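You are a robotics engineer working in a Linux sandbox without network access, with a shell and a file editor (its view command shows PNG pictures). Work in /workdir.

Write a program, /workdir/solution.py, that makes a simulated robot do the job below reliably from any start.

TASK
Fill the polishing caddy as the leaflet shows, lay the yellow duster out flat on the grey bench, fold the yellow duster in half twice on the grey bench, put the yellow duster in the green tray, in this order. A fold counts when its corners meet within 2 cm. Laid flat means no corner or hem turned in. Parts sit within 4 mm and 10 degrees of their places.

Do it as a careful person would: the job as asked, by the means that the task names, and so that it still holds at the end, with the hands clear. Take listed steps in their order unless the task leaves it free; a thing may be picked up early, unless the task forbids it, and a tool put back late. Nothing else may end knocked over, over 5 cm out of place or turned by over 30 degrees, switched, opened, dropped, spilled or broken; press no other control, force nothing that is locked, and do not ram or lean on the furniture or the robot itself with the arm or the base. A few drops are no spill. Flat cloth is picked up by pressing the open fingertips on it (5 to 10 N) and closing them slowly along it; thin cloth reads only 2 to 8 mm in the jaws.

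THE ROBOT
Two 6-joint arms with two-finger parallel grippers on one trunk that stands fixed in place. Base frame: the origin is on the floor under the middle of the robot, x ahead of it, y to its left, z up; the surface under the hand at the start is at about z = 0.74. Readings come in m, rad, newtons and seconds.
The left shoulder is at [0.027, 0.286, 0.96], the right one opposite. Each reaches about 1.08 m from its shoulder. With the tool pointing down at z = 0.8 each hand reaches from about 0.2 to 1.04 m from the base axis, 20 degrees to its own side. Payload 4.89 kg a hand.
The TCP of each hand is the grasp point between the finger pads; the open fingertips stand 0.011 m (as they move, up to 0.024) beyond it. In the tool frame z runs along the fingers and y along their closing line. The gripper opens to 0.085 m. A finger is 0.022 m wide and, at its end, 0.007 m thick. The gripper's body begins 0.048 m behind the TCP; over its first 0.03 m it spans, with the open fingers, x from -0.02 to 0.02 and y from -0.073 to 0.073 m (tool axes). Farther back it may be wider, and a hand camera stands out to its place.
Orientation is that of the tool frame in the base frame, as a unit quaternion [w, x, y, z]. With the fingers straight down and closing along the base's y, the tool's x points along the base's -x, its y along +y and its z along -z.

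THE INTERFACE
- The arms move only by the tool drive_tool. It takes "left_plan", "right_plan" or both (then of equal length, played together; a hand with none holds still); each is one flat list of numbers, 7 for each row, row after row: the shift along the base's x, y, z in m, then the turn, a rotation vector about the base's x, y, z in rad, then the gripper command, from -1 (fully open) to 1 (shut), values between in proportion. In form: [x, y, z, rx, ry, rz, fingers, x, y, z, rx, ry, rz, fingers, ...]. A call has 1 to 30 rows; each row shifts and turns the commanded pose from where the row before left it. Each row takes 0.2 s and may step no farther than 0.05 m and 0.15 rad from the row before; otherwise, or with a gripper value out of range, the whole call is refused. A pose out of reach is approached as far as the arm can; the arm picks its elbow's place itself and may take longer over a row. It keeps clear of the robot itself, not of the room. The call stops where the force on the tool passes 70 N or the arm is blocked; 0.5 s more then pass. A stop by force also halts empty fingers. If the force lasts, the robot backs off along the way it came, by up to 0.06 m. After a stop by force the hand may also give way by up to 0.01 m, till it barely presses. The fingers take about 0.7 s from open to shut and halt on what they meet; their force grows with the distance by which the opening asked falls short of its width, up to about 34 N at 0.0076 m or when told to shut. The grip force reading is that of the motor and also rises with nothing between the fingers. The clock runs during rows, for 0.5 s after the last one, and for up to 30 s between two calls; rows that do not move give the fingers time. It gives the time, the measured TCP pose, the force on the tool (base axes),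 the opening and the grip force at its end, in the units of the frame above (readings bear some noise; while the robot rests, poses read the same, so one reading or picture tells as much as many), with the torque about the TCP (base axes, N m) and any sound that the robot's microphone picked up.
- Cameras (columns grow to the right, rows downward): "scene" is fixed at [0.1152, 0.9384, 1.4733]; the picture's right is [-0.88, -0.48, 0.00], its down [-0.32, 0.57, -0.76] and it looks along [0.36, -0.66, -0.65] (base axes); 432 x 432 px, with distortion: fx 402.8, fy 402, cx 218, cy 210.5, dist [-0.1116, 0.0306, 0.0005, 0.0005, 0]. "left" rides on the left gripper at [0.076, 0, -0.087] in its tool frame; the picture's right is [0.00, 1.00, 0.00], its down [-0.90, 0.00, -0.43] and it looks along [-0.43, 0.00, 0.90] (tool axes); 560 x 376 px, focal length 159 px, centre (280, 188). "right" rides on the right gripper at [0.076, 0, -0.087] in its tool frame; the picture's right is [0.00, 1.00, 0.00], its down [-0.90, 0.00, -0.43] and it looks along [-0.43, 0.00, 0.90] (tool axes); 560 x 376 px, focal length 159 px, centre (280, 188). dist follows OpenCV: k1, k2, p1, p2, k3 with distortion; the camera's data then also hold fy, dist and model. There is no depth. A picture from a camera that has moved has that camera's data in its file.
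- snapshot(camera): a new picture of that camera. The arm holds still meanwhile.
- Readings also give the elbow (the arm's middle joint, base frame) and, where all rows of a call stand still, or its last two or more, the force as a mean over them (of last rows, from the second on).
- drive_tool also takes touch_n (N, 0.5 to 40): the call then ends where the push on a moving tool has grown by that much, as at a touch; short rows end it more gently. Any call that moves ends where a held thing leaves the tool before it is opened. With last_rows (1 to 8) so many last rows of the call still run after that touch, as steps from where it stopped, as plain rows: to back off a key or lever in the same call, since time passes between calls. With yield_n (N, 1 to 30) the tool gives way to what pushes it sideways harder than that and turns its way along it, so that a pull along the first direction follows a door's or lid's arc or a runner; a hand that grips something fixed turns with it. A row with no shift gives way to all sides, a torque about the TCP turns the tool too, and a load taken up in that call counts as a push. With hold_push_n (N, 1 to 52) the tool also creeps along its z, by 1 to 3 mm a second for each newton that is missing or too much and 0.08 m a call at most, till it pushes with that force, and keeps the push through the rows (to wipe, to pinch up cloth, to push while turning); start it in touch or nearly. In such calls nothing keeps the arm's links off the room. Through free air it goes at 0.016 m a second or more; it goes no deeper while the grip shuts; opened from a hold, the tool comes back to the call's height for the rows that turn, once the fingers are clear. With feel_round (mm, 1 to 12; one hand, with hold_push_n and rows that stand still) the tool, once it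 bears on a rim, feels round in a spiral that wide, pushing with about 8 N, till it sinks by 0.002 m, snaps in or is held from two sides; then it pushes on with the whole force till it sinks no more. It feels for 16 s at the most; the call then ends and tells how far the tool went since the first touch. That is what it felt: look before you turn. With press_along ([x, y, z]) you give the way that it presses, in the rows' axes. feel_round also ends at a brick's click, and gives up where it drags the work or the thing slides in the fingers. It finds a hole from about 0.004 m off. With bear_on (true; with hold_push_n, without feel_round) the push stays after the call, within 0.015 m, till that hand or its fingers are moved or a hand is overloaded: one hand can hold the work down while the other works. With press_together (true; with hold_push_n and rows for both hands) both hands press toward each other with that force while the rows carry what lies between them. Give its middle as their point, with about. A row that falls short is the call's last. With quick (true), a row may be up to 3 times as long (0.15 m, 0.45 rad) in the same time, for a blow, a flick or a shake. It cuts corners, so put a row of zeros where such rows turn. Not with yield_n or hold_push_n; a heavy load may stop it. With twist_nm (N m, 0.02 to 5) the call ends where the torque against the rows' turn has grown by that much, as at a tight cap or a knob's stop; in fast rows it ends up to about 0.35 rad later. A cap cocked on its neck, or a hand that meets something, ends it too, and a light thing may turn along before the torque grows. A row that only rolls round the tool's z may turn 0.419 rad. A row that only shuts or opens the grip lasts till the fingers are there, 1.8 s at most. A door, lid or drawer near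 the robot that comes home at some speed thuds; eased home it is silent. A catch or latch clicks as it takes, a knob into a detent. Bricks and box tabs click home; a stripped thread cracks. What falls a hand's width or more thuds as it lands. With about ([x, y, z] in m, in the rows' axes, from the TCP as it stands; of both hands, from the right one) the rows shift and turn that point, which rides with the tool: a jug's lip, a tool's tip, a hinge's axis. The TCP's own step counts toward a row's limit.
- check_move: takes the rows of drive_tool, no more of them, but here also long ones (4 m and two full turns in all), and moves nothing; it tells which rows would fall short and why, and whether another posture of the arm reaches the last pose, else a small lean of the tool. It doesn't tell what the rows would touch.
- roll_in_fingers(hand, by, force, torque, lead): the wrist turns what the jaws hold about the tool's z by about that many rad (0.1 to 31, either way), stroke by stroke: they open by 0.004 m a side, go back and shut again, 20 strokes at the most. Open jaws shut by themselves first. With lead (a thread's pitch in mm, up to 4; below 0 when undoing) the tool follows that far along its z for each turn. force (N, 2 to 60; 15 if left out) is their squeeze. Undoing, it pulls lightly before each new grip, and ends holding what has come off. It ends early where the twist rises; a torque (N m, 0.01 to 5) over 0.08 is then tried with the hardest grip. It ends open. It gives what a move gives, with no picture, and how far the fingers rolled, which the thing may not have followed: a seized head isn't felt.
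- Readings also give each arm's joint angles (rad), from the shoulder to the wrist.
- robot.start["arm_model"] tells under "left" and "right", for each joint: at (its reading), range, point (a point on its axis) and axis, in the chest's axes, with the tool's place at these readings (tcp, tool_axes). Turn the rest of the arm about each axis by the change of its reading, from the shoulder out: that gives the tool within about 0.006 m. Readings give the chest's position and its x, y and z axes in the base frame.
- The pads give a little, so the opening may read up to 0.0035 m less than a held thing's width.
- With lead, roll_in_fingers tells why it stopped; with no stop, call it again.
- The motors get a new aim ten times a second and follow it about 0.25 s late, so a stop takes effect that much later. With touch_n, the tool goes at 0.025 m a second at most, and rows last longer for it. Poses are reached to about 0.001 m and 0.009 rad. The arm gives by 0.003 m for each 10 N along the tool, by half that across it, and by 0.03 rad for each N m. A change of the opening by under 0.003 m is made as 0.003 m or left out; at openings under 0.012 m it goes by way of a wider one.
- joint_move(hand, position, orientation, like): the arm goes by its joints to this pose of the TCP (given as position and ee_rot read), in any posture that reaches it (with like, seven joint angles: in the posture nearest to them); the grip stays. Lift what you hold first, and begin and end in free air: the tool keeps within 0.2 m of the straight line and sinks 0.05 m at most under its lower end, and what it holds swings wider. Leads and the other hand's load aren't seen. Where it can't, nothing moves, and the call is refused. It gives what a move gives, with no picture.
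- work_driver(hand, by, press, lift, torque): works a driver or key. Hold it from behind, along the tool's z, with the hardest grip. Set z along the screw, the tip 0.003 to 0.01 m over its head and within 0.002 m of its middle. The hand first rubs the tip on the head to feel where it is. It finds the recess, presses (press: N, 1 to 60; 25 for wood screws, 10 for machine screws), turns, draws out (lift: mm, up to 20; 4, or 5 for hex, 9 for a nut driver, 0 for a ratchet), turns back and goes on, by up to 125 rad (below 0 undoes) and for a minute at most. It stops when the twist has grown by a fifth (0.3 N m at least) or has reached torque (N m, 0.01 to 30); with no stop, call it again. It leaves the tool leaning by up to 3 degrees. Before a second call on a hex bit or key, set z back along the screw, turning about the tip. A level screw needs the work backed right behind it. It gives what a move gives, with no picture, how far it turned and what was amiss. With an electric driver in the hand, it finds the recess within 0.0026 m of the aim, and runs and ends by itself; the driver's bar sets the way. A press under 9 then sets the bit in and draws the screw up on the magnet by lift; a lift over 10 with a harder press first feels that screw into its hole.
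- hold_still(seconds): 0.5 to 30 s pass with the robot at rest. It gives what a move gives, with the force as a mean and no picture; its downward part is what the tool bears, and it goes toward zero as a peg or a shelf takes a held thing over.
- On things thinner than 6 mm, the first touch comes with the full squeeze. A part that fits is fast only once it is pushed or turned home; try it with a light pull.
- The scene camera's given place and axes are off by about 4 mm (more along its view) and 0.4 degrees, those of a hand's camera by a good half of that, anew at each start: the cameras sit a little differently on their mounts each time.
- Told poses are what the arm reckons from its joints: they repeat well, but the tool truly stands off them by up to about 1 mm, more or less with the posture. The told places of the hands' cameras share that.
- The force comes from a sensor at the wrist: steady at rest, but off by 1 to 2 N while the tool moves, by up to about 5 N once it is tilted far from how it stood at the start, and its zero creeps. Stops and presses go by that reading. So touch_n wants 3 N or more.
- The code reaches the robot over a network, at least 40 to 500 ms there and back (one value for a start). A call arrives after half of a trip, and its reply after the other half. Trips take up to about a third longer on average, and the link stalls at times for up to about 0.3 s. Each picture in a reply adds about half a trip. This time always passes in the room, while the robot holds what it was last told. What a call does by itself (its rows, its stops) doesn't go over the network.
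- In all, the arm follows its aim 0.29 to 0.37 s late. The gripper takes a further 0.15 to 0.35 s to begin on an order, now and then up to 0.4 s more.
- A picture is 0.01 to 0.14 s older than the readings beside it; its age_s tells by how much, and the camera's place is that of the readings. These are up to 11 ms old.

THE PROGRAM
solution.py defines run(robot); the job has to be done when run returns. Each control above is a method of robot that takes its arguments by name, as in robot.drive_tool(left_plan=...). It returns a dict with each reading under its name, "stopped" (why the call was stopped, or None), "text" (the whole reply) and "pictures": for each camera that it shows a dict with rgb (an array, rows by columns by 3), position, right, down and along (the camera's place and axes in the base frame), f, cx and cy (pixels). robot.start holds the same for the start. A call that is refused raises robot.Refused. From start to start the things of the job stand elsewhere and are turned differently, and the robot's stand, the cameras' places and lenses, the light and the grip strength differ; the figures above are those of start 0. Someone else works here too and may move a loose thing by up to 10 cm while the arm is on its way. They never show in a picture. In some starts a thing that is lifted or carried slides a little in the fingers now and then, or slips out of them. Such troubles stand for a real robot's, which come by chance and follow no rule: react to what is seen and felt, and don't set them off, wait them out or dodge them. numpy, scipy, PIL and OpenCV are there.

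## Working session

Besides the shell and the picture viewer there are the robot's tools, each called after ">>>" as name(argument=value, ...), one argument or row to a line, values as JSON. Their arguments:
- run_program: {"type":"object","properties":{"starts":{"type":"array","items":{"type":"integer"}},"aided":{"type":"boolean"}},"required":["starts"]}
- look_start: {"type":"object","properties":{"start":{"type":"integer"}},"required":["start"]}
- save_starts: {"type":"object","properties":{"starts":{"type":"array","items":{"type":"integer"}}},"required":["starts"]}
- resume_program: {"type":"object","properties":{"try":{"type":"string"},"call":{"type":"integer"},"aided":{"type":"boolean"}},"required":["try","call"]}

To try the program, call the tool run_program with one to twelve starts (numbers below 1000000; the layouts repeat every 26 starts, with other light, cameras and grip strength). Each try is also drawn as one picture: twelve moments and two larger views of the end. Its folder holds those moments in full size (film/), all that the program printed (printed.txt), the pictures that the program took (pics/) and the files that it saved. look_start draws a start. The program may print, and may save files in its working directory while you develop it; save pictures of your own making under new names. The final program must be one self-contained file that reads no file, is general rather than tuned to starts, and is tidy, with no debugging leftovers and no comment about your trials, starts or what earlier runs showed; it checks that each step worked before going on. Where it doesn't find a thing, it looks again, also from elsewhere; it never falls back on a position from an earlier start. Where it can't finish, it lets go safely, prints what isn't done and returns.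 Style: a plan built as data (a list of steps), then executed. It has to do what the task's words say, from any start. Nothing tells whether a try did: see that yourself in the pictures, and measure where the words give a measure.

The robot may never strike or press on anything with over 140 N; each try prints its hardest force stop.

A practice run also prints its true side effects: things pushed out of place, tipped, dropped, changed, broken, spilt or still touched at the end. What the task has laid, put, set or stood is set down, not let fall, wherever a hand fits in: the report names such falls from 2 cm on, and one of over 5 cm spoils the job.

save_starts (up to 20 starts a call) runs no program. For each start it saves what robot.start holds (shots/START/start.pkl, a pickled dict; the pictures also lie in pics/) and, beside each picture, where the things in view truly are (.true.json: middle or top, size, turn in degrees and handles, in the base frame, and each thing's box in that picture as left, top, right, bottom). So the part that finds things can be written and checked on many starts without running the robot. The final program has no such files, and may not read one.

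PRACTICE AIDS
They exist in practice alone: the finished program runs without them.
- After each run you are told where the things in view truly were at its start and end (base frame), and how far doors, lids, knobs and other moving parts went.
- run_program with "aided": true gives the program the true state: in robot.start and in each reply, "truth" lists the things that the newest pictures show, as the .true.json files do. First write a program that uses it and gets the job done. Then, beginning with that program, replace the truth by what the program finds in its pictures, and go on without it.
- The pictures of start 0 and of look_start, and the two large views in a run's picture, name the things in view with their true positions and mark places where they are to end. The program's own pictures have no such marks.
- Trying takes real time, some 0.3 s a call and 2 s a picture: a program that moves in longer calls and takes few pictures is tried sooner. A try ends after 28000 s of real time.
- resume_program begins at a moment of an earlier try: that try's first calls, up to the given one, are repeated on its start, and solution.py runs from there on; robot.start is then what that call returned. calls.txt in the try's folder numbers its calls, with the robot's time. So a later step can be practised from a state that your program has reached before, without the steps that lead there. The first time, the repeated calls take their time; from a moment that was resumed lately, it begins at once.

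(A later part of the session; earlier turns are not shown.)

View /workdir/view/a.png

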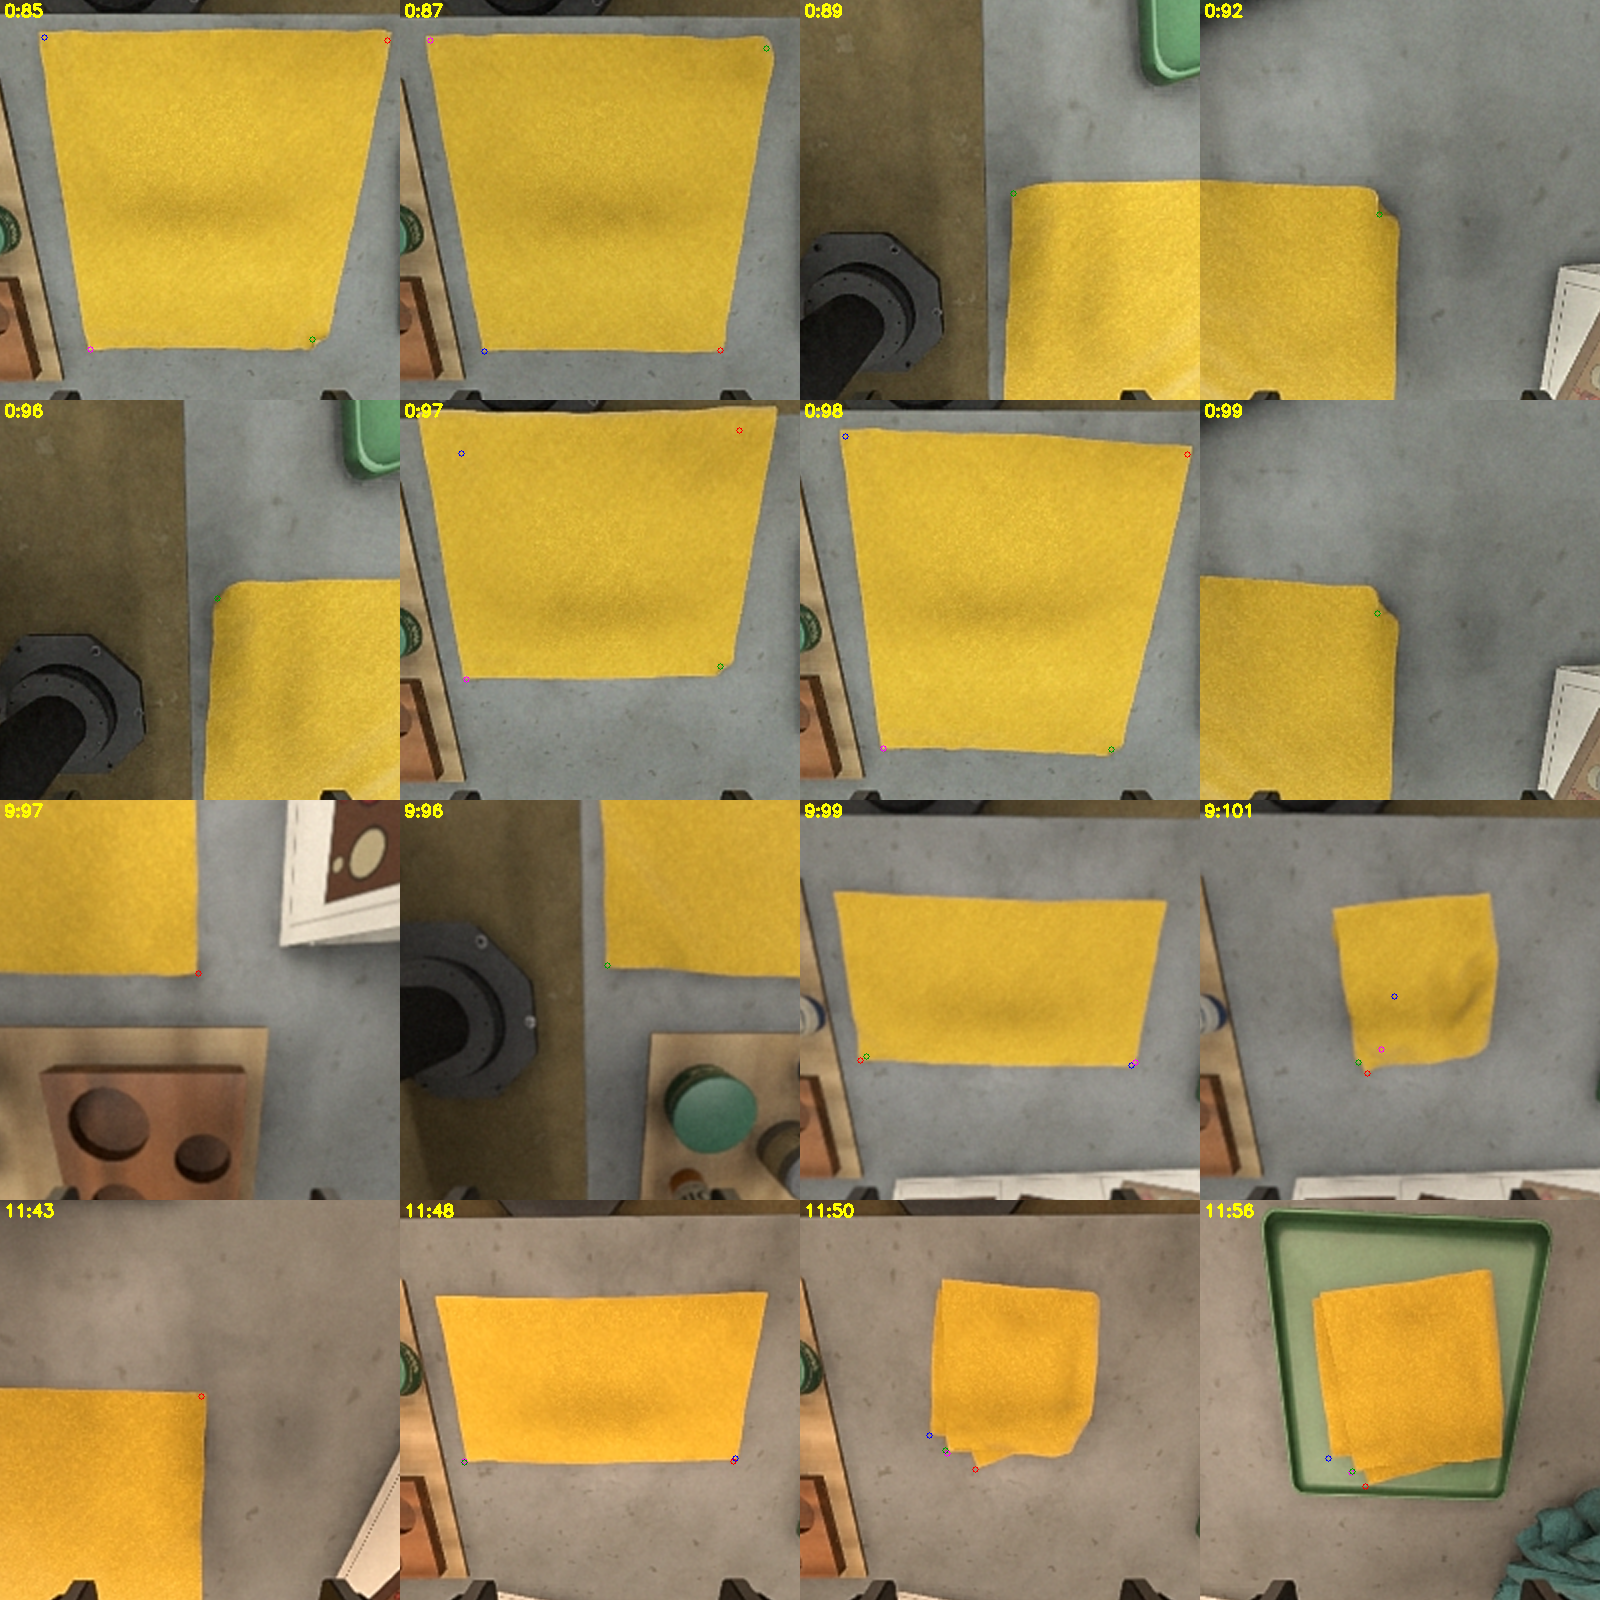

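```bash
cd /workdir && ls runs | tr '\n' ' '; for f in 12 13 14 15 16; do echo "--- exp$f"; cat dev/exp$f.py | cut -c1-220; done
```

```text
003_start7 004_start7 005_start0 006_start1 006_start11 006_start24 006_start7 007_start1 007_start11 007_start24 008_start0 008_start1 008_start11 008_start19 008_start25 008_start7 009_start0 009_start1 009_start11 009_start13 009_start2 009_start24 009_start7 009_start8 010_start1 011_start1 012_start1 013_start1 014_start1 015_start1 016_start1 017_start1 018_start1 019_start1 020_start1 021_start1 022_start1 023_start1 024_start12 024_start17 024_start2 024_start22 024_start23 024_start3 024_start5 024_start6 025_start0 025_start7 026_start17 026_start22 026_start5 026_start6 027_start12 027_start2 027_start3 027_start4 027_start5 027_start8 028_start1 029_start1 030_start0 030_start10 030_start11 030_start17 030_start18 030_start25 031_start0 031_start10 031_start11 031_start17 031_start18 031_start24 032_start1 033_start1 034_start1 035_start1 036_start1 037_start1 038_start1 039_start1 040_start1 041_start0 041_start1 041_start10 041_start11 041_start14 041_start16 041_start7 041_start9 --- exp12
def fold2(a,robot,front,yc):
    b=box(a.look('left'),front,yc); b=b[np.argsort(-b[:,0])]
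    f,n=b[:2].mean(0),b[2:].mean(0); h=unit(f-n); y=math.atan2(h[1],h[0])
    sp={'left':(f-h*0.016,tool(y,-0.1)),'right':(n+h*0.016,tool(y,0.3))}
    a.follow({k:[(at(q+(h if k=='left' else -h)*0.05,0.9),R,0.075)] for k,(q,R) in sp.items()})
    a.into=np.zeros(2); pinchN(a,sp,0.075)
    s=np.linalg.norm(a.place('left')-a.place('right')); xm=front+0.12; X={'left':xm+s/2-0.001,'right':xm-s/2+0.001}; R={'left':tool(0,-0.1),'right':tool(0,0.3)}
    must(a.follow({k:[(at([X[k],a.place(k)[1]],0.85),R[k]),(at([X[k],yc-0.05],0.91),),(at([X[k],yc-0.14],0.91),),(None,)] for k in HANDS},step=0.03))
    holding(a); a.look('scene')
    must(a.follow({k:[(at([X[k],yc-0.05],0.86),),(at([X[k],yc+0.04],0.787),),(at([X[k],yc+0.08],0.778),)] for k in HANDS},step=0.03))
    a.look('right')
    a.follow({h:[(None,None,0.04),(None,),(a.place(h)+[0,0.03,0.015],),(a.place(h)+[0,0.04,0.07],)] for h in HANDS})
    a.follow({'right':[(at([front+0.0,yc-0.3],0.98),)]})
    return topv(a,robot,front,yc)
def tray_frame(robot):
    t=robot.thing('green tray'); return np.array(t['centre'][:2]), wrap(math.radians(t['yaw']),math.pi/2)
def carry1(a,robot,b,front,yc):
    c,ty=tray_frame(robot); h='left'
    b=b[np.argsort(-b[:,1])]; m=b[:2].mean(0); d=unit(m-b[2:].mean(0)); y=math.atan2(d[1],d[0])-math.pi/2
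    gap=0.075
    pinchN(a,{h:(m-d*(gap/2+0.008),tool(y))},gap)
    D=heading(ty+math.pi/2); p=a.place(h)
    must(a.go(h,(p+at(d*0.0,0.05),),(p+at(d*0.02,0.11),),(at(c-D*0.13,0.89),tool(ty)),(None,),step=0.03))
    a.look('scene')
    must(a.go(h,(at(c-D*0.10,0.86),),(at(c-D*0.02,0.80),),(at(c+D*0.02,0.782),),step=0.02))
    a.look('scene')
    a.go(h,(at(c+D*0.02,0.755),),touch_n=3)
    a.go(h,(None,),(None,),(at(c+D*0.03,a.place(h)[2]),),(at(c+D*0.04,a.place(h)[2]),None,0.025),(at(c+D*0.05,a.place(h)[2]),None,0.05),(None,None,0.07),(None,),hold_push_n=5)
    a.go(h,(a.place(h)+[0,0,0.06],),(at(c+[0.03,0],0.95),DOWN,0.085))
    a.look(h)
def run(robot):
    robot=Spy(robot); a=resumed(robot)
    front=0.45; yc=0.205
    b=fold2(a,robot,front,yc)
    a.look('left')
    carry1(a,robot,b,front,yc)
--- exp13
import os
def pinchV(a,spots,gap,push,rows):
    must(a.follow({h:[(at(q,0.82),R,gap),(at(q,0.752+tip_reach(gap)),)] for h,(q,R) in spots.items()}))
    a.follow({h:[(at(q,0.745),)] for h,(q,R) in spots.items()},touch_n=4)
    a.follow({h:[(None,),(None,),(None,)] for h in spots},hold_push_n=push)
    tq=[a.state[h+'_torque'] for h in spots]
    a.follow({h:[(None,)]+[(None,None,gap*(1-(k+1)/rows)) for k in range(rows)]+[(None,)] for h in spots},hold_push_n=push)
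    return tq
def run(robot):
    robot=Spy(robot); a=resumed(robot); k=int(os.path.basename(os.getcwd())[:3])%4
    b=box(a.look('left'),0.45,0.205); b=b[np.argsort(-b[:,0])]; o0=own(robot)
    f,n=b[:2].mean(0),b[2:].mean(0); h=unit(f-n); y=math.atan2(h[1],h[0])
    gap,push,rows,together=[(0.075,7,2,True),(0.075,7,2,False),(0.075,12,10,True),(0.062,10,8,False)][k]
    sp={'left':(f-h*0.02,tool(y,0)),'right':(n+h*0.016,tool(y,0.3))}
    a.follow({k:[(at(q+(h if k=='left' else -h)*0.05,0.9),R,gap)] for k,(q,R) in sp.items()})
    def rep(tag):
        a.look('left'); d=own(robot)-o0
        print(tag,'dy',(d[:,1]*1000).round().tolist(),'dx',(d[:,0]*1000).round().tolist(),[a.gap(k) for k in HANDS])
    print(gap,push,rows,together)
    if together: print(pinchV(a,sp,gap,push,rows)); rep('both')
    else:
        print(pinchV(a,{'left':sp['left']},gap,push,rows)); rep('far')
        print(pinchV(a,{'right':sp['right']},gap,push,rows)); rep('near')
    a.follow({k:[(a.place(k)+[0,0,0.135],),(None,),(None,)] for k in HANDS},step=0.03); a.look('scene')
    print('hang',((a.place('left')[2]-0.024-own(robot)[:,2])*1000).round().tolist(),(own(robot)[:,0]*1000).round().tolist(),[a.gap(k) for k in HANDS])
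--- exp14
def run(robot):
    robot=Spy(robot); a=resumed(robot); a.look('left'); o0=own(robot)
    gap,push,rows=[(0.075,7,2),(0.085,7,6),(0.065,10,4),(0.075,12,2)][RUN%4]
    far=o0.mean(0)[:2]; L=o0[o0[:,1]>far[1]].mean(0)[:2]; Rr=o0[o0[:,1]<far[1]].mean(0)[:2]; d=unit(L-Rr); n=np.array([d[1],-d[0]])
    c=far-n*0.08; R=tool(bearing(n)); h='left'
    print(gap,push,rows,'torque',pinchV(a,{h:(c,R)},gap,push,rows))
    a.look('left'); e=own(robot)-o0; print('pinched dy',mm(e[:,1]),'dx',mm(e[:,0]),a.gap(h))
    must(a.go(h,(at(c,0.84),),(at(c-d*0.03,0.90),),(at(c-d*0.10,0.915),),(None,),(None,),step=0.03)); robot.snapshot(camera='scene'); o=own(robot)
    print('hang',mm(a.place(h)-o),a.gap(h))
    must(a.go(h,(at(c-d*0.09,0.89),),(at(c+d*0.0,0.81),),(at(c+d*0.06,0.785),),(at(c+d*0.09,0.778),),step=0.03)); robot.snapshot(camera='scene')
    print('laid',spread_of(own(robot)))
    a.go(h,(None,None,0.03),(None,),(a.place(h)+at(d*0.0,0.06),))
    a.go(h,(at(c-[0.076,0]*np.array(-1),0.98),DOWN,0.085)); a.look(h); o=own(robot); print('end',spread_of(o),mm(o-o.mean(0)))
--- exp15
def run(robot):
    robot=Spy(robot); a=resumed(robot); gap=0.04
    for k in range(9):
        mode='BCD'[k%3]
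        x=0.5+0.025*k
        sp={'left':((x,0.31),tool(-math.pi/2)),'right':((x,0.10),tool(math.pi/2))}
        a.follow({h:[(at(q,0.82),R,gap),(at(q,0.75+tip_reach(gap)),)] for h,(q,R) in sp.items()})
        a.follow({h:[(at(q,0.745),)] for h,(q,R) in sp.items()},touch_n=4); t0=a.state['time']
        if mode=='B':
            a.follow({h:[(None,),(None,),(None,None,0.026),(None,None,0.013)] for h in sp},hold_push_n=7); t1=a.state['time']
            a.follow({h:[(None,None,0.0),(None,)] for h in sp})
        elif mode=='C':
            a.follow({h:[(None,),(None,),(None,None,0.0),(None,)] for h in sp},hold_push_n=7); t1=a.state['time']
        else:
            a.follow({h:[(None,),(None,),(None,None,0.026),(None,None,0.013)] for h in sp},hold_push_n=7); t1=a.state['time']
            a.follow({h:[(a.place(h)+0.004*UP,),(None,None,0.0),(None,)] for h in sp})
        t2=a.state['time']; g=[(a.gap(h),a.state[h+'_grasp_force']) for h in sp]
        a.follow({h:[(a.place(h)+0.02*UP,),(None,)] for h in sp})
        print(mode,round(t1-t0,1),round(t2-t1,1),g,[(a.gap(h),a.state[h+'_grasp_force']) for h in sp])
        a.follow({h:[(a.place(h)-0.02*UP,)] for h in sp})
        a.follow({h:[(None,),(None,None,gap),(None,)] for h in sp},hold_push_n=5)
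        a.follow({h:[(a.place(h)+0.04*UP,)] for h in sp})
--- exp16
def leaning(axes,way,lean): return turn(np.cross(UP,at(way,0)),lean)@axes
def rel(robot,a,tag,w=LEFT,hand='left'):
    robot.snapshot(camera=hand); o=own(robot); t=robot.thing('yellow duster'); e=(o-o.mean(0))[:,:2]
    print(tag,'spread',spread_of(o),'along',mm(e@w),'across',mm(e@[w[1],-w[0]]),'len',mm((a.place(hand)-o.mean(0))[:2]@w),'top',t['top_z'],'gap',a.gap(hand),a.state[hand+'_grasp_force']); return o
def run(robot):
    robot=Spy(robot); a=resumed(robot); a.look('left'); o0=own(robot); d=DusterWork(a,None); d.origin=np.array([0.445,0.205])
    far=o0.mean(0)[:2]; L=o0[o0[:,1]>far[1]].mean(0)[:2]; Rr=o0[o0[:,1]<far[1]].mean(0)[:2]; w=unit(L-Rr); n=np.array([w[1],-w[0]])
    d.stand_by('right')
    c=far-n*0.075; h='left'
    d.pinch({h:(c,closing_along(h,w))},0.085)
    a.look('left'); e=own(robot)-o0; print('pinched dy',mm(e[:,1]),'dx',mm(e[:,0]),a.gap(h))
    R=closing_along(h,LEFT); s=d.spot(0.14,-0.17)
    d.carry({h:[(at(c,0.86),),(at(c-0.04*LEFT,0.915),)]})
    def lay(tag,prof,s=s,way=LEFT,R=R,step=0.03):
        d.carry({h:[(at(a.place(h)[:2],0.92),),(at(s,0.92),R),(None,),(None,),(None,)]})
        robot.snapshot(camera='left'); print('hang',mm(a.place(h)-own(robot)))
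        a.travel({h:[(at(s+way*r,z),leaning(R,way,l)) for r,z,l in prof]},step=step)
        rel(robot,a,tag,way)
        d.carry({h:[(at(a.place(h)[:2]-0.1*way,0.9),R)]})
    lay('P1',[(0.05,0.875,0),(0.13,0.865,0.3),(0.23,0.785,0.7),(0.26,0.773,0.75)])
    lay('P2',[(0.28,0.775,0.75)])
    lay('P4',[(0.05,0.875,0),(0.13,0.865,0),(0.23,0.785,0),(0.26,0.773,0)])
    lay('P3',[(0,0.8,0.5),(0.04,0.785,0.75),(0.26,0.775,0.75)],d.spot(-0.05,0),AHEAD,tool(-math.pi/2))
    lay('P1',[(0.05,0.875,0),(0.13,0.865,0.3),(0.23,0.785,0.7),(0.26,0.773,0.75)])
```

```bash
cd /workdir && for r in runs/01[5-9]_* runs/02[0-4]* runs/03[0-9]* runs/040*; do echo "$r: $(head -c 420 $r/printed.txt | tr '\n' '|')"; done | cut -c1-460; sed -n 385,402p runs/041_start11/log.txt | cut -c1-260
```

```text
runs/016_start1: {'stopped': None, 'text': 'every row is in reach', 'every row is in reach': '', 'truth': [{'name': 'green wax tin', 'centre': [0.544, -0.029, 0.767], 'size': [0.052, 0.052, 0.036], 'yaw': 176.0, 'tilt': 0, 'foot_top_z': [0.749, 0.785]}, {'name': 'steel wool roll', 'centre': [0.498, -0.155, 0.773], 'size': [0.042, 0.042, 0.048], 'yaw': 41.0, 'tilt': 0, 'foot_top_z': [0.749, 0.797]}, {'name': 'red touch-up pot', 'centr
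runs/017_start1: 
runs/018_start1: (0.205, 0.05, 7, 0, 2) dt 7.9 z 0.7635 0.7665 gap 0.0039 gf 4.1 lifted 0.0023 30.0 y [0.343, 0.07, 0.053, 0.353] after [0.35, 0.065, 0.048, 0.36]|(0.13, 0.08, 7, 0, 2) dt 4.4 z 0.7556 0.7665 gap 0.0051 gf 29.6 lifted 0.0051 30.2 y [0.311, 0.103, 0.093, 0.326] after [0.317, 0.079, 0.066, 0.332]|(0.28, 0.05, 12, 0, 2) dt 7.7 z 0.7631 0.7663 gap 0.0062 gf 4.2 lifted 0.002 29.8 y [0.288, 0.078, 0.065, 0.318] after [0.323
runs/019_start1: 
runs/020_start1: 0.075 7 2 True|[[-0.03, -0.02, -0.01], [0.05, -0.11, 0.03]]|both dy [0.0, 0.0, 0.0, 0.0] dx [0.0, 0.0, 0.0, 0.0] [0.0, 0.0]|hang [176.0, 176.0, 176.0, 176.0] [637.0, 639.0, 635.0, 635.0] [0.0, 0.0]|
runs/021_start1: 0.075 7 2 False|[[-0.06, 0.01, 0.0]]|far dy [0.0, 0.0, 0.0, 0.0] dx [0.0, 0.0, 0.0, 0.0] [0.0753, 0.0753]|[[0.01, -0.09, 0.04]]|near dy [-9.0, 1.0, 2.0, -8.0] dx [-30.0, -38.0, -36.0, -28.0] [0.0753, 0.0047]|hang [186.0, 186.0, 187.0, 187.0] [494.0, 580.0, 577.0, 497.0] [0.0, 0.0043]|
runs/022_start1: 0.075 12 10 True|[[-0.02, -0.02, -0.02], [0.07, -0.11, 0.04]]|both dy [-14.0, 16.0, 13.0, -9.0] dx [-14.0, -25.0, -28.0, -17.0] [0.0016, 0.0039]|hang [130.0, 130.0, 130.0, 129.0] [623.0, 612.0, 604.0, 604.0] [0.0016, 0.0039]|
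runs/023_start1: 0.062 10 8 False|[[0.0, -0.02, 0.0]]|far dy [0.0, 0.0, 0.0, 0.0] dx [0.0, 0.0, 0.0, 0.0] [0.0624, 0.0624]|[[-0.13, -0.02, 0.01]]|near dy [-3.0, 3.0, 3.0, -2.0] dx [-20.0, -21.0, -21.0, -17.0] [0.0624, 0.0082]|hang [182.0, 183.0, 183.0, 183.0] [587.0, 561.0, 557.0, 588.0] [0.0, 0.0031]|
runs/024_start12: 
runs/024_start17: 
runs/024_start2: 
runs/024_start22: 
runs/024_start23: 
runs/024_start3: 
runs/024_start5: 
runs/024_start6: 
runs/030_start0: make_room t 44.6 open 0.26 top 0.806 [39, 91, 138, 153, 177, 207]|duster: the corner lies too near the other hand; trying again|duster: the corner lies too near the other hand; trying again|duster: the corner lies too near the other hand; trying again|duster: the corner lies too near the other hand; trying again|TROUBLE the duster was not found|
runs/030_start10: make_room t 77.7 open 0.21 top 0.794 [51, 87, 90, 124, 131, 202]|duster: the duster does not hang from the hand; trying again|duster: the duster does not hang from the hand; trying again|duster: the left hand fell short of its aim; trying again|duster: the left hand fell short of its aim; trying again|duster: the corner lies too near the other hand; trying again|duster: the corner lies too near the other hand; trying
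runs/030_start11: make_room t 45.8 open 0.2 top 0.799 [72, 87, 102, 124, 143, 205]|duster: the corner lies too near the other hand; trying again|duster: the duster could not be pinched; trying again|duster: the duster could not be pinched; trying again|duster: the duster could not be pinched; trying again|duster: the duster could not be pinched; trying again|duster: the duster could not be pinched; trying again|duster: the duster coul
runs/030_start17: make_room t 82.4 open 0.23 top 0.799 [46, 74, 153, 155, 206, 216]|duster: the corner lies too near the other hand; trying again|duster: the corner lies too near the other hand; trying again|duster: the corner lies too near the other hand; trying again|duster: the corner lies too near the other hand; trying again|duster: the corner lies too near the other hand; trying again|duster: the corner lies too near the other h
runs/030_start18: make_room t 67.5 open 0.18 top 0.808 [76, 86, 87, 98, 148, 161]|duster: the corner lies too near the other hand; trying again|duster: the corner lies too near the other hand; trying again|duster: the corner lies too near the other hand; trying again|duster: the duster does not hang from the hand; trying again|duster: the corner lies too near the other hand; trying again|duster: the corner lies too near the other hand
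runs/030_start25: make_room t 62.3 open 0.23 top 0.81 [80, 94, 119, 140, 173, 185]|duster: the corner lies too near the other hand; trying again|duster: the corner lies too near the other hand; trying again|duster: the corner lies too near the other hand; trying again|duster: the duster does not hang from the hand; trying again|duster: the duster does not hang from the hand; trying again|duster: stopped in row 21 (right hand): the for
runs/031_start0: make_room t 45.2 open 0.26 top 0.806 [39, 91, 138, 153, 177, 207]|duster: the corner lies too near the other hand; trying again|TROUBLE the duster was not found|
runs/031_start10: make_room t 80.6 open 0.2 top 0.796 [53, 88, 89, 111, 125, 194]|duster: the left hand fell short of its aim; trying again|duster: the left hand fell short of its aim; trying again|duster: the left hand fell short of its aim; trying again|duster: the left hand fell short of its aim; trying again|duster: the left hand fell short of its aim; trying again|duster: the right hand fell short of its aim; trying again|TROUBLE
runs/031_start11: make_room t 48.6 open 0.2 top 0.799 [72, 87, 102, 124, 143, 205]|lay_flat t 250.8 open 1.0 top 0.746 [313, 316, 316, 316, 444, 448]|fold_once t 279.5 open 0.42 top 0.759 [5, 17, 310, 312, 316, 319]|fold_again t 301.0 open 0.23 top 0.777 [25, 26, 31, 35, 38, 53]|return_tray t 301.0 open 0.23 top 0.777 [25, 26, 31, 35, 38, 53]|put_in_tray t 337.2 open 0.2 top 0.787 [6, 20, 28, 30, 47, 49]|
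runs/031_start17: make_room t 83.8 open 0.23 top 0.799 [46, 74, 153, 155, 206, 216]|lay_flat t 273.3 open 1.0 top 0.762 [305, 307, 313, 316, 430, 447]|fold_once t 312.6 open 0.42 top 0.757 [36, 49, 287, 287, 313, 318]|fold_again t 345.3 open 0.22 top 0.788 [11, 32, 38, 59, 63, 66]|return_tray t 372.3 open 0.22 top 0.788 [11, 32, 38, 59, 63, 66]|put_in_tray t 408.0 open 0.21 top 0.787 [33, 39, 59, 68, 76, 80]|
runs/031_start18: make_room t 67.7 open 0.18 top 0.807 [76, 86, 88, 97, 148, 162]|duster: the duster slipped out of the fingers; trying again|duster: the duster slipped out of the fingers; trying again|duster: the duster slipped out of the fingers; trying again|lay_flat t 623.5 open 0.98 top 0.749 [313, 313, 314, 316, 442, 446]|fold_once t 655.4 open 0.5 top 0.756 [8, 10, 310, 314, 314, 318]|fold_again t 679.3 open 0.26 top 0.766 [4, 
runs/031_start24: make_room t 48.8 open 0.22 top 0.804 [62, 80, 96, 100, 158, 168]|duster: the corner lies too near the other hand; trying again|duster: the duster slipped out of the fingers; trying again|duster: the duster was not found; trying again|TROUBLE the duster was not found|
runs/032_start1: B 3.0 6.1 [(0.0023, 12.2), (0.0031, 4.4)] [(0.0023, 12.8), (0.0027, 3.8)]|C 6.5 0.0 [(0.0027, 6.1), (0.0035, 30.0)] [(0.002, 4.0), (0.0023, 29.4)]|D 3.3 6.2 [(0.0027, 7.6), (0.002, 10.0)] [(0.0027, 7.3), (0.002, 8.9)]|B 2.2 6.1 [(0.0023, 5.1), (0.0027, 4.6)] [(0.0023, 5.2), (0.0023, 4.5)]|C 6.4 0.0 [(0.002, 29.9), (0.0062, 8.2)] [(0.002, 29.8), (0.0, 13.8)]|D 3.1 6.3 [(0.0023, 10.1), (0.0023, 3.1)] [(0.0023, 10.0), (
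runs/033_start1: pinched dy [-32, 30, 26, -30] dx [-1, -3, -1, -1] 0.0035|hang [[-79, -2, 151], [-45, 33, 159], [-55, 15, 172], [-77, -4, 153]]|laid spread 31 [[4, 14, -1], [-3, -3, 3], [-2, -16, -2], [2, 4, -2]] top 0.779 gap 0.0035 8.2|opened spread 31 [[3, 14, 0], [-3, -3, 2], [-3, -16, -1], [1, 3, -1]] top 0.774 gap 0.0222 0.0|end spread 31 [[3, 15, 0], [-3, -3, 2], [-3, -15, -1], [1, 4, -1]] top 0.769 gap 0.085 0.0|[0.1568918 0.
runs/034_start1: pinched dy [-32, 34, 34, -31] dx [1, 0, 1, 1] 0.0039|hang [[-80, -4, 149], [-61, 32, 154], [-61, 26, 155], [-72, -8, 154]]|P1 spread 17 along [10, -4, -5, -2] across [7, -2, -2, -2] len 139 top 0.78 gap 0.0039 29.0|hang [[-76, 5, 150], [-58, 29, 156], [-60, 24, 158], [-68, -2, 157]]|P2 spread 20 along [12, -4, -6, -3] across [7, -1, -2, -3] len 139 top 0.781 gap 0.0035 30.2|hang [[-76, 3, 151], [-59, 28, 156], [-62, 
runs/035_start1: pinched dy [-35, 39, 35, -34] dx [3, -4, 0, 3] 0.0055|hang [[-74, -6, 152], [-50, 27, 152], [-56, 25, 157], [-68, -9, 156]]|P1 spread 10 along [4, 1, -2, -3] across [5, -4, -1, -1] len 139 top 0.779 gap 0.0035 29.9|released spread 9 along [4, 1, -3, -3] across [5, -3, 0, -1] len 49 top 0.76 gap 0.0846 0.1|   box [160, 163] -0.02 [4, 5, 5, 7] edge beyond TCP [0, 26]|z 0.7755|scooped spread 10 along [5, 1, -3, -3] acro
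runs/036_start1: z 0.7387496532343503|scooped spread 10 along [5, 1, -2, -3] across [5, -3, 0, -1] len 140 top 0.764 gap 0.0406 0.4 F [0.1 3.  1.5]|shut spread 14 along [3, 8, -5, -6] across [4, -2, -2, -2] len 156 top 0.768 gap 0.0109 27.0 F [ 1.  -0.2  7.2]|at rim spread 15 along [3, 8, -5, -5] across [4, -2, -1, -1] len 121 top 0.817 gap 0.0109 27.1 F [0.4 2.6 1.2]|in spread 17 along [0, 11, -5, -6] across [4, 0, -2, -2] len 155 t
runs/037_start1: 0.6 0.055 0.01 0|z 0.7385220189784998|scooped spread 10 along [5, 1, -3, -3] across [5, -3, 0, -1] len 138 top 0.76 gap 0.055 0.1 F [0.4 2.9 1.3]|shut spread 10 along [5, 1, -2, -3] across [5, -3, 0, -1] len 146 top 0.768 gap 0.0113 29.6 F [0.4 3.4 1.4]|at rim spread 13 along [3, 7, -4, -5] across [4, -1, -1, -2] len 120 top 0.817 gap 0.0113 30.0 F [-0.1  2.1  1.2]|in spread 17 along [1, 10, -5, -6] across [3, 0, -2,
runs/038_start1: 0.7 0.045 0.016 1|z 0.7385221221232218|scooped spread 10 along [5, 1, -2, -3] across [5, -3, 0, -1] len 141 top 0.763 gap 0.0449 0.4 F [0.2 3.6 1.3]|shut spread 10 along [5, 1, -2, -3] across [5, -3, 0, -1] len 150 top 0.759 gap 0.0105 29.8 F [-2.5  8.  11.7]|at rim spread 13 along [3, 7, -4, -5] across [4, -2, -1, -2] len 122 top 0.816 gap 0.0109 29.8 F [0.5 3.4 1.3]|in spread 16 along [1, 9, -5, -6] across [4, -1, 
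runs/039_start1: 0.6 0.04 0.016 0|z 0.7389496532343502|scooped spread 10 along [5, 1, -2, -3] across [5, -3, 0, -1] len 141 top 0.764 gap 0.0406 0.4 F [0.2 2.8 1.2]|shut spread 10 along [5, 1, -2, -3] across [5, -3, 0, -1] len 148 top 0.767 gap 0.0109 29.8 F [0.2 2.9 1.3]|at rim spread 14 along [3, 8, -5, -5] across [4, -1, -1, -2] len 122 top 0.819 gap 0.0109 29.9 F [0.  2.3 1.2]|in spread 18 along [0, 11, -5, -6] across [4, -2, -1,
runs/040_start1: y90 [0.802, 0.802, 0.893, 0.84]|y0 [0.802, 0.802, 0.893, 0.848]|y45 [0.802, 0.802, 0.893, 0.84]|y-30 [0.802, 0.802, 0.893, 0.848]|y140 [0.802, 0.802, 0.893, 0.84]|y90 p-.2 [0.952, 0.945, 0.93, 0.878]|y90 lean.5 [0.878, 0.848, 0.87, 0.833]|pinched [(0.0031, 6.3), (0.0023, 6.7)]|raised [(0.0027, 4.5), (0.0023, 7.0)]|  blip 0.001 2.7 [(0.0023, 4.8), (0.0023, 6.6)]|  blip 0.004 1.7 [(0.002, 29.9), (0.002, 29.8)]|pinched 
   < outline_in box [0.5837, 0.0963] 0.014 [0.1613, 0.3189] share 0.491 gaps [7, 4, 3, 6] hem False
   < outline box [0.5837, 0.0963] 0.014 [0.1613, 0.3189] share 0.491 gaps [7, 4, 3, 6] hem False
   > pinch
#211 t=457.6 real=2002 drive_tool {'left_plan': 7} left:p=[0.589, 0.0941, 0.7669] F=[0.0, 0.2, 1.2] gap=0.0851 gf=0.1
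#212 t=459.2 real=2004 drive_tool {'left_plan': 1, 'touch_n': 4} left:p=[0.5892, 0.0953, 0.7528] F=[0.0, 0.6, 2.9] gap=0.0851 gf=0.6 STOP stopped in row 1 (left hand): the force on the tool changed by as much as was asked; the commanded pose now li
#213 t=464.3 real=2019 drive_tool {'left_plan': 10, 'hold_push_n': 7} left:p=[0.5898, 0.0944, 0.7661] F=[-1.4, 0.8, 7.9] gap=0.0033 gf=35.8
#214 t=466.4 real=2025 drive_tool {'left_plan': 7} left:p=[0.5884, 0.095, 0.7773] F=[0.1, -0.2, 0.6] gap=0.0033 gf=35.1
   < pinch True 0.0033 0.0851
#215 t=472.0 real=2048 drive_tool {'left_plan': 25} left:p=[0.5857, 0.1761, 0.7732] F=[0.0, 0.1, 0.6] gap=0.0033 gf=36.0
#216 t=473.5 real=2052 drive_tool {'left_plan': 2} left:p=[0.5858, 0.1762, 0.773] F=[-0.1, 0.3, 0.3] gap=0.022 gf=0.0
#217 t=475.6 real=2056 drive_tool {'left_plan': 7} left:p=[0.5857, 0.1985, 0.8998] F=[0.1, 0.3, 0.5] gap=0.022 gf=0.0
#218 t=476.4 real=2056 drive_tool {'right_plan': 1} right:p=[0.4953, -0.3042, 0.9996] F=[0.0, 1.0, -0.1] gap=0.0851 gf=0.1
   > outline
#219 t=477.5 real=2057 drive_tool {'left_plan': 2} left:p=[0.5857, 0.1987, 0.9502] F=[0.4, 0.0, 0.8] gap=0.022 gf=0.0
#220 t=479.0 real=2058 drive_tool {'left_plan': 4} left:p=[0.6557, 0.096, 1.0296] F=[-0.2, 0.1, 0.3] gap=0.0851 gf=0.1
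#221 t= real=2059 snapshot {'camera': 'left'}  snap050 open=0.27 top=0.77 own=[[0.671, 0.067, 0.743], [0.632, 0.016, 0.741], [0.652, 0.035, 0.741], [0.648, 0.035, 0.748]]
   > outline_in
   < outline_in box [0.5844, 0.1088] -0.071 [0.1742, 0.1755] share 0.257 gaps [30, 15, 13, 27] hem False
```

```bash
cd /workdir && for r in 035 036 037 039; do cat runs/${r}_start1/printed.txt; echo; done | cut -c1-200; cat dev/exp17.py dev/exp18.py | cut -c1-240; grep -A45 "> fold_again" runs/041_start1/log.txt | grep '^#' | cut -c1-200
```

```text
pinched dy [-35, 39, 35, -34] dx [3, -4, 0, 3] 0.0055
hang [[-74, -6, 152], [-50, 27, 152], [-56, 25, 157], [-68, -9, 156]]
P1 spread 10 along [4, 1, -2, -3] across [5, -4, -1, -1] len 139 top 0.779 gap 0.0035 29.9
released spread 9 along [4, 1, -3, -3] across [5, -3, 0, -1] len 49 top 0.76 gap 0.0846 0.1
   box [160, 163] -0.02 [4, 5, 5, 7] edge beyond TCP [0, 26]
z 0.7755
scooped spread 10 along [5, 1, -3, -3] across [5, -3, 0, -1] len 152 top 0.76 gap 0.0406 0.1
shut spread 10 along [4, 0, -2, -3] across [5, -3, 0, -1] len 153 top 0.765 gap 0.0109 30.0
hang [[-67, -16, 170], [-29, 22, 172], [-66, 7, 177], [-58, -17, 179]]
G1 spread 42 along [8, -2, -4, -2] across [14, -27, 6, 7] len 162 top 0.791 gap 0.0027 30.3
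released spread 42 along [8, -3, -4, -2] across [14, -27, 6, 7] len 73 top 0.786 gap 0.085 0.1
   box [158, 167] -0.04 [12, 12, 9, 9] edge beyond TCP [2, 6]
G2 pinched spread 44 along [5, 6, -7, -5] across [14, -30, 7, 8] len 132 top 0.782 gap 0.0031 30.1
hang [[-48, -25, 171], [-14, 32, 152], [-62, 21, 167], [-40, -10, 173]]
G2 spread 53 along [1, 8, -4, -4] across [13, -38, 11, 13] len 157 top 0.775 gap 0.0031 29.7
released spread 52 along [1, 7, -5, -4] across [14, -37, 11, 14] len 67 top 0.776 gap 0.085 0.0
   box [155, 168] -0.06 [11, 12, 19, 5] edge beyond TCP [-7, 11]

z 0.7387496532343503
scooped spread 10 along [5, 1, -2, -3] across [5, -3, 0, -1] len 140 top 0.764 gap 0.0406 0.4 F [0.1 3.  1.5]
shut spread 14 along [3, 8, -5, -6] across [4, -2, -2, -2] len 156 top 0.768 gap 0.0109 27.0 F [ 1.  -0.2  7.2]
at rim spread 15 along [3, 8, -5, -5] across [4, -2, -1, -1] len 121 top 0.817 gap 0.0109 27.1 F [0.4 2.6 1.2]
in spread 17 along [0, 11, -5, -6] across [4, 0, -2, -2] len 155 top 0.771 gap 0.0109 26.9 F [0.  2.3 1.4]
end spread 17 along [0, 11, -5, -6] across [4, 0, -1, -2] len 104 top 0.764 gap 0.085 0.0 F [ 0.2  0.7 -0.1]
[[-87, -87], [66, -95], [76, 62], [-82, 71]]

0.6 0.055 0.01 0
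z 0.7385220189784998
scooped spread 10 along [5, 1, -3, -3] across [5, -3, 0, -1] len 138 top 0.76 gap 0.055 0.1 F [0.4 2.9 1.3]
shut spread 10 along [5, 1, -2, -3] across [5, -3, 0, -1] len 146 top 0.768 gap 0.0113 29.6 F [0.4 3.4 1.4]
at rim spread 13 along [3, 7, -4, -5] across [4, -1, -1, -2] len 120 top 0.817 gap 0.0113 30.0 F [-0.1  2.1  1.2]
in spread 17 along [1, 10, -5, -6] across [3, 0, -2, -1] len 154 top 0.769 gap 0.0113 29.9 F [0.  2.6 1.6]
end spread 17 along [1, 10, -5, -6] across [3, 0, -2, -1] len 104 top 0.766 gap 0.085 0.0 F [ 0.   0.4 -0.3]
[[-80, -94], [75, -96], [78, 61], [-80, 64]]

0.6 0.04 0.016 0
z 0.7389496532343502
scooped spread 10 along [5, 1, -2, -3] across [5, -3, 0, -1] len 141 top 0.764 gap 0.0406 0.4 F [0.2 2.8 1.2]
shut spread 10 along [5, 1, -2, -3] across [5, -3, 0, -1] len 148 top 0.767 gap 0.0109 29.8 F [0.2 2.9 1.3]
at rim spread 14 along [3, 8, -5, -5] across [4, -1, -1, -2] len 122 top 0.819 gap 0.0109 29.9 F [0.  2.3 1.2]
in spread 18 along [0, 11, -5, -6] across [4, -2, -1, -1] len 153 top 0.771 gap 0.0109 30.0 F [0.  2.6 1.5]
end spread 17 along [0, 10, -5, -6] across [4, -2, -1, -1] len 105 top 0.764 gap 0.085 0.1 F [-0.2  0.3 -0.9]
[[-82, -91], [72, -95], [78, 62], [-80, 67]]

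def leaning(axes,way,lean): return turn(np.cross(UP,at(way,0)),lean)@axes
def rel(robot,a,tag,w=LEFT,hand='left'):
    robot.snapshot(camera=hand); o=own(robot); t=robot.thing('yellow duster'); e=(o-o.mean(0))[:,:2]
    print(tag,'spread',spread_of(o),'along',mm(e@w),'across',mm(e@[w[1],-w[0]]),'len',mm((a.place(hand)-o.mean(0))[:2]@w),'top',t['top_z'],'gap',a.gap(hand),a.state[hand+'_grasp_force']); return o
def run(robot):
    robot=Spy(robot); a=resumed(robot); a.look('left'); o0=own(robot); d=DusterWork(a,None); d.origin=np.array([0.445,0.205])
    far=o0.mean(0)[:2]; L=o0[o0[:,1]>far[1]].mean(0)[:2]; Rr=o0[o0[:,1]<far[1]].mean(0)[:2]; w=unit(L-Rr); n=np.array([w[1],-w[0]])
    d.stand_by('right')
    c=far-n*0.075-w*0.003; h='left'
    d.pinch({h:(c,closing_along(h,w))},0.085)
    a.look('left'); e=own(robot)-o0; print('pinched dy',mm(e[:,1]),'dx',mm(e[:,0]),a.gap(h))
    R=closing_along(h,LEFT); s=d.spot(0.14,-0.17)
    d.carry({h:[(at(c,0.86),),(at(c-0.04*LEFT,0.915),)]})
    def lay(tag,prof,s=s,way=LEFT,R=R,step=0.03):
        d.carry({h:[(at(a.place(h)[:2],0.92),),(at(s,0.92),R),(None,),(None,),(None,)]})
        robot.snapshot(camera='left'); print('hang',mm(a.place(h)-own(robot)))
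        a.travel({h:[(at(s+way*r,z),leaning(R,way,l)) for r,z,l in prof]},step=step)
        rel(robot,a,tag,way)
    P1=[(0.05,0.875,0),(0.13,0.865,0.3),(0.23,0.785,0.7),(0.26,0.773,0.75)]
    def release():
        p=a.place(h)
        a.go(h,(None,None,0.022),(None,),(p+at(LEFT*0.04,0.012),),(p+at(LEFT*0.06,0.1),R),step=0.02)
        sh=d.outline(); rel(robot,a,'released'); print('   box',mm(sh.box.size),round(sh.box.yaw,2),mm(sh.gaps()),'edge beyond TCP',mm(sh.box.place((0,sh.box.size[1]/2))-p[:2])); return p,sh
    lay('P1',P1); p,sh=release()
    # G1: scoop
    e=sh.box.place((0.005,sh.box.size[1]/2)); Rl=leaning(R,LEFT,0.75)
    a.move(h,(at(e+0.05*LEFT,0.85),Rl,0.04),(at(e+0.04*LEFT,0.785),))
    a.go(h,(at(e+0.04*LEFT,0.76),),touch_n=3); z=a.place(h)[2]; print('z',z)
    a.go(h,(at(e+0.04*LEFT,z+0.0005),),(at(e-0.012*LEFT,z+0.0005),),step=0.015); rel(robot,a,'scooped')
    a.go(h,(None,None,0.0),(None,)); rel(robot,a,'shut')
    if a.gap(h)>0.002:
        d.carry({h:[(at(a.place(h)[:2]-0.1*LEFT,0.9),R)]}); lay('G1',P1); p,sh=release()
    else: a.go(h,(at(a.place(h),0.9),R,0.05)); sh=d.outline()
    e=sh.box.place((0.005,sh.box.size[1]/2))
    d.pinch({h:(e-0.012*LEFT,R)},0.055); rel(robot,a,'G2 pinched')
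    if a.gap(h)>0.002:
        d.carry({h:[(at(a.place(h)[:2]-0.1*LEFT,0.9),R)]}); lay('G2',P1); p,sh=release()
def leaning(axes,way,lean): return turn(np.cross(UP,at(way,0)),lean)@axes
def rel(robot,a,tag,w=LEFT,hand='left'):
    robot.snapshot(camera=hand); o=own(robot); t=robot.thing('yellow duster'); e=(o-o.mean(0))[:,:2]
    print(tag,'spread',spread_of(o),'along',mm(e@w),'across',mm(e@[w[1],-w[0]]),'len',mm((a.place(hand)-o.mean(0))[:2]@w),'top',t['top_z'],'gap',a.gap(hand),a.state[hand+'_grasp_force'],'F',a.force(hand)); return o
def run(robot):
    robot=Spy(robot); a=resumed(robot); d=DusterWork(a,None); d.origin=np.array([0.445,0.205]); h='left'
    sh=d.outline(); t=robot.thing('green tray'); tray=Box(t['centre'],wrap(math.radians(t['yaw']),math.pi/2),(0.23,0.23))
    w=sh.box.axes[1]; e=sh.box.place((0.005,sh.box.size[1]/2)); lean,g,depth,mode=[(0.6,0.04,0.016,0),(0.6,0.055,0.01,0),(0.7,0.045,0.016,1)][RUN%3]; print(lean,g,depth,mode)
    R=leaning(closing_along(h,w),w,lean); low=-R[:,1]*np.sign(R[2,1])
    def tcp(tip,gap): return tip-R[:,2]*tip_reach(gap)-low*(gap/2+0.007)
    a.move(h,(tcp(at(e+0.012*w,0.85),g),R,g),(tcp(at(e+0.012*w,0.75),g),))
    a.go(h,(tcp(at(e+0.012*w,0.73),g),),touch_n=3); z=a.place(h)[2]-tcp(np.zeros(3),g)[2]; print('z',z)
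    tip=at(e-depth*w,z+0.0005)
    a.go(h,(tcp(tip,g),),step=0.012); rel(robot,a,'scooped')
    a.go(h,*([(tcp(tip-at(w,0)*(g-k)*0.6,k),None,k) for k in g*np.array([0.75,0.5,0.25,0])] if mode else [(None,None,0.0)]),(None,)); rel(robot,a,'shut')
    p=a.place(h); W=tray.axes[1]; R2=leaning(closing_along(h,W),W,lean)
    d.carry({h:[(at(p[:2]+0.01*w,0.81),),(at(tray.place((0,-0.115)),0.825),R2)]}); rel(robot,a,'at rim',W)
    d.carry({h:[(at(tray.place((0,-0.02)),0.81),),(at(tray.place((0,0.035)),0.785),),(at(tray.place((0,0.065)),0.777),)]}); rel(robot,a,'in',W)
    p=a.place(h)
    a.go(h,(None,None,0.022),(None,),(p+at(W*0.025,0.025),),(p+at(W*0.04,0.1),),step=0.02)
    a.look_down_on(h,tray.centre,1.0,gap=0.085); rel(robot,a,'end',W); print(mm(tray.local(robot.thing('yellow duster')['corners'])))
#145 t=317.9 real=1137 drive_tool {'left_plan': 1} left:p=[0.6556, 0.1992, 1.0299] F=[0.2, 0.3, -0.3] gap=0.085 gf=0.0
#146 t= real=1139 snapshot {'camera': 'left'}  snap037 open=0.51 top=0.752 own=[[0.66, 0.04, 0.741], [0.658, 0.356, 0.741], [0.661, 0.356, 0.742], [0.661, 0.042, 0.743]]
#147 t=320.6 real=1141 drive_tool {'left_plan': 7} left:p=[0.5884, 0.1976, 0.7674] F=[0.0, 0.4, 0.0] gap=0.085 gf=0.0
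#148 t=322.4 real=1148 drive_tool {'left_plan': 1, 'touch_n': 4} left:p=[0.5885, 0.1979, 0.7526] F=[-0.3, 0.3, 1.8] gap=0.085 gf=0.8 STOP stopped in row 1 (left hand): the force on the tool changed by
#149 t=328.1 real=1183 drive_tool {'left_plan': 10, 'hold_push_n': 7} left:p=[0.589, 0.1982, 0.7658] F=[-1.3, 1.5, 9.3] gap=0.0035 gf=29.7
#150 t=330.3 real=1197 drive_tool {'left_plan': 7} left:p=[0.5886, 0.198, 0.7763] F=[0.5, -0.1, -0.4] gap=0.0035 gf=29.8
#151 t=336.2 real=1246 drive_tool {'left_plan': 25} left:p=[0.584, 0.2794, 0.7731] F=[0.8, 2.8, 0.9] gap=0.0035 gf=30.0
#152 t=337.9 real=1256 drive_tool {'left_plan': 2} left:p=[0.5839, 0.2793, 0.7732] F=[0.5, 3.0, 1.3] gap=0.0215 gf=0.0
#153 t=340.2 real=1263 drive_tool {'left_plan': 7} left:p=[0.5839, 0.302, 0.9004] F=[0.8, 0.3, -0.6] gap=0.0215 gf=0.0
#154 t=341.3 real=1265 drive_tool {'right_plan': 1} right:p=[0.4944, -0.201, 1.0001] F=[0.3, -0.3, -1.0] gap=0.085 gf=0.0
#155 t=342.5 real=1266 drive_tool {'left_plan': 2} left:p=[0.5839, 0.3022, 0.9499] F=[-0.1, 0.0, -0.6] gap=0.0215 gf=0.1
#156 t=344.2 real=1268 drive_tool {'left_plan': 4} left:p=[0.6552, 0.1987, 1.0301] F=[0.1, 0.5, -0.3] gap=0.0846 gf=0.0
#157 t= real=1270 snapshot {'camera': 'left'}  snap038 open=0.26 top=0.766 own=[[0.658, 0.138, 0.742], [0.653, 0.14, 0.741], [0.661, 0.153, 0.741], [0.654, 0.137, 0.743]]
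#158 t=346.9 real=1273 drive_tool {'left_plan': 6} left:p=[0.7161, 0.4743, 1.05] F=[0.5, -0.1, -0.5] gap=0.0846 gf=0.0
#159 t= real=1274 snapshot {'camera': 'left'}  snap039 open=0.26 top=0.766 own=[[0.658, 0.138, 0.742], [0.653, 0.14, 0.741], [0.661, 0.153, 0.741], [0.654, 0.137, 0.743]]
#160 t=348.8 real=1276 drive_tool {'left_plan': 3} left:p=[0.6713, 0.552, 1.0002] F=[0.4, -0.2, -0.5] gap=0.0846 gf=0.0
#161 t= real=1278 snapshot {'camera': 'left'}  snap040 open=0.26 top=0.766 own=[[0.658, 0.138, 0.742], [0.653, 0.14, 0.741], [0.661, 0.153, 0.741], [0.654, 0.137, 0.743]]
#162 t=351.8 real=1280 drive_tool {'left_plan': 8} left:p=[0.6545, 0.1982, 1.029] F=[-0.2, 0.3, -0.3] gap=0.0846 gf=0.0
#163 t= real=1281 snapshot {'camera': 'left'}  snap041 open=0.26 top=0.766 own=[[0.658, 0.138, 0.742], [0.653, 0.14, 0.741], [0.661, 0.153, 0.741], [0.654, 0.137, 0.743]]
#164 t=354.6 real=1284 drive_tool {'left_plan': 8} left:p=[0.5874, 0.2983, 0.7854] F=[0.3, 3.3, 1.3] gap=0.0449 gf=0.0
#165 t=356.3 real=1286 drive_tool {'left_plan': 1, 'touch_n': 3} left:p=[0.5864, 0.2979, 0.7737] F=[0.5, 1.9, 2.4] gap=0.0449 gf=0.0 STOP stopped in row 1 (left hand): the force on the tool changed by
#166 t=357.8 real=1292 drive_tool {'left_plan': 3} left:p=[0.586, 0.2699, 0.7737] F=[0.3, 3.1, 1.1] gap=0.0452 gf=0.1
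#167 t=359.9 real=1306 drive_tool {'left_plan': 2} left:p=[0.5862, 0.2699, 0.7739] F=[0.3, 3.1, 1.6] gap=0.0035 gf=29.9
#168 t=362.2 real=1318 drive_tool {'left_plan': 7} left:p=[0.5861, 0.2699, 0.7879] F=[1.0, 3.0, 0.5] gap=0.0035 gf=29.2
#169 t=366.3 real=1352 drive_tool {'left_plan': 16} left:p=[0.6029, 0.6248, 0.7769] F=[0.4, 2.6, 1.7] gap=0.0035 gf=29.7
```

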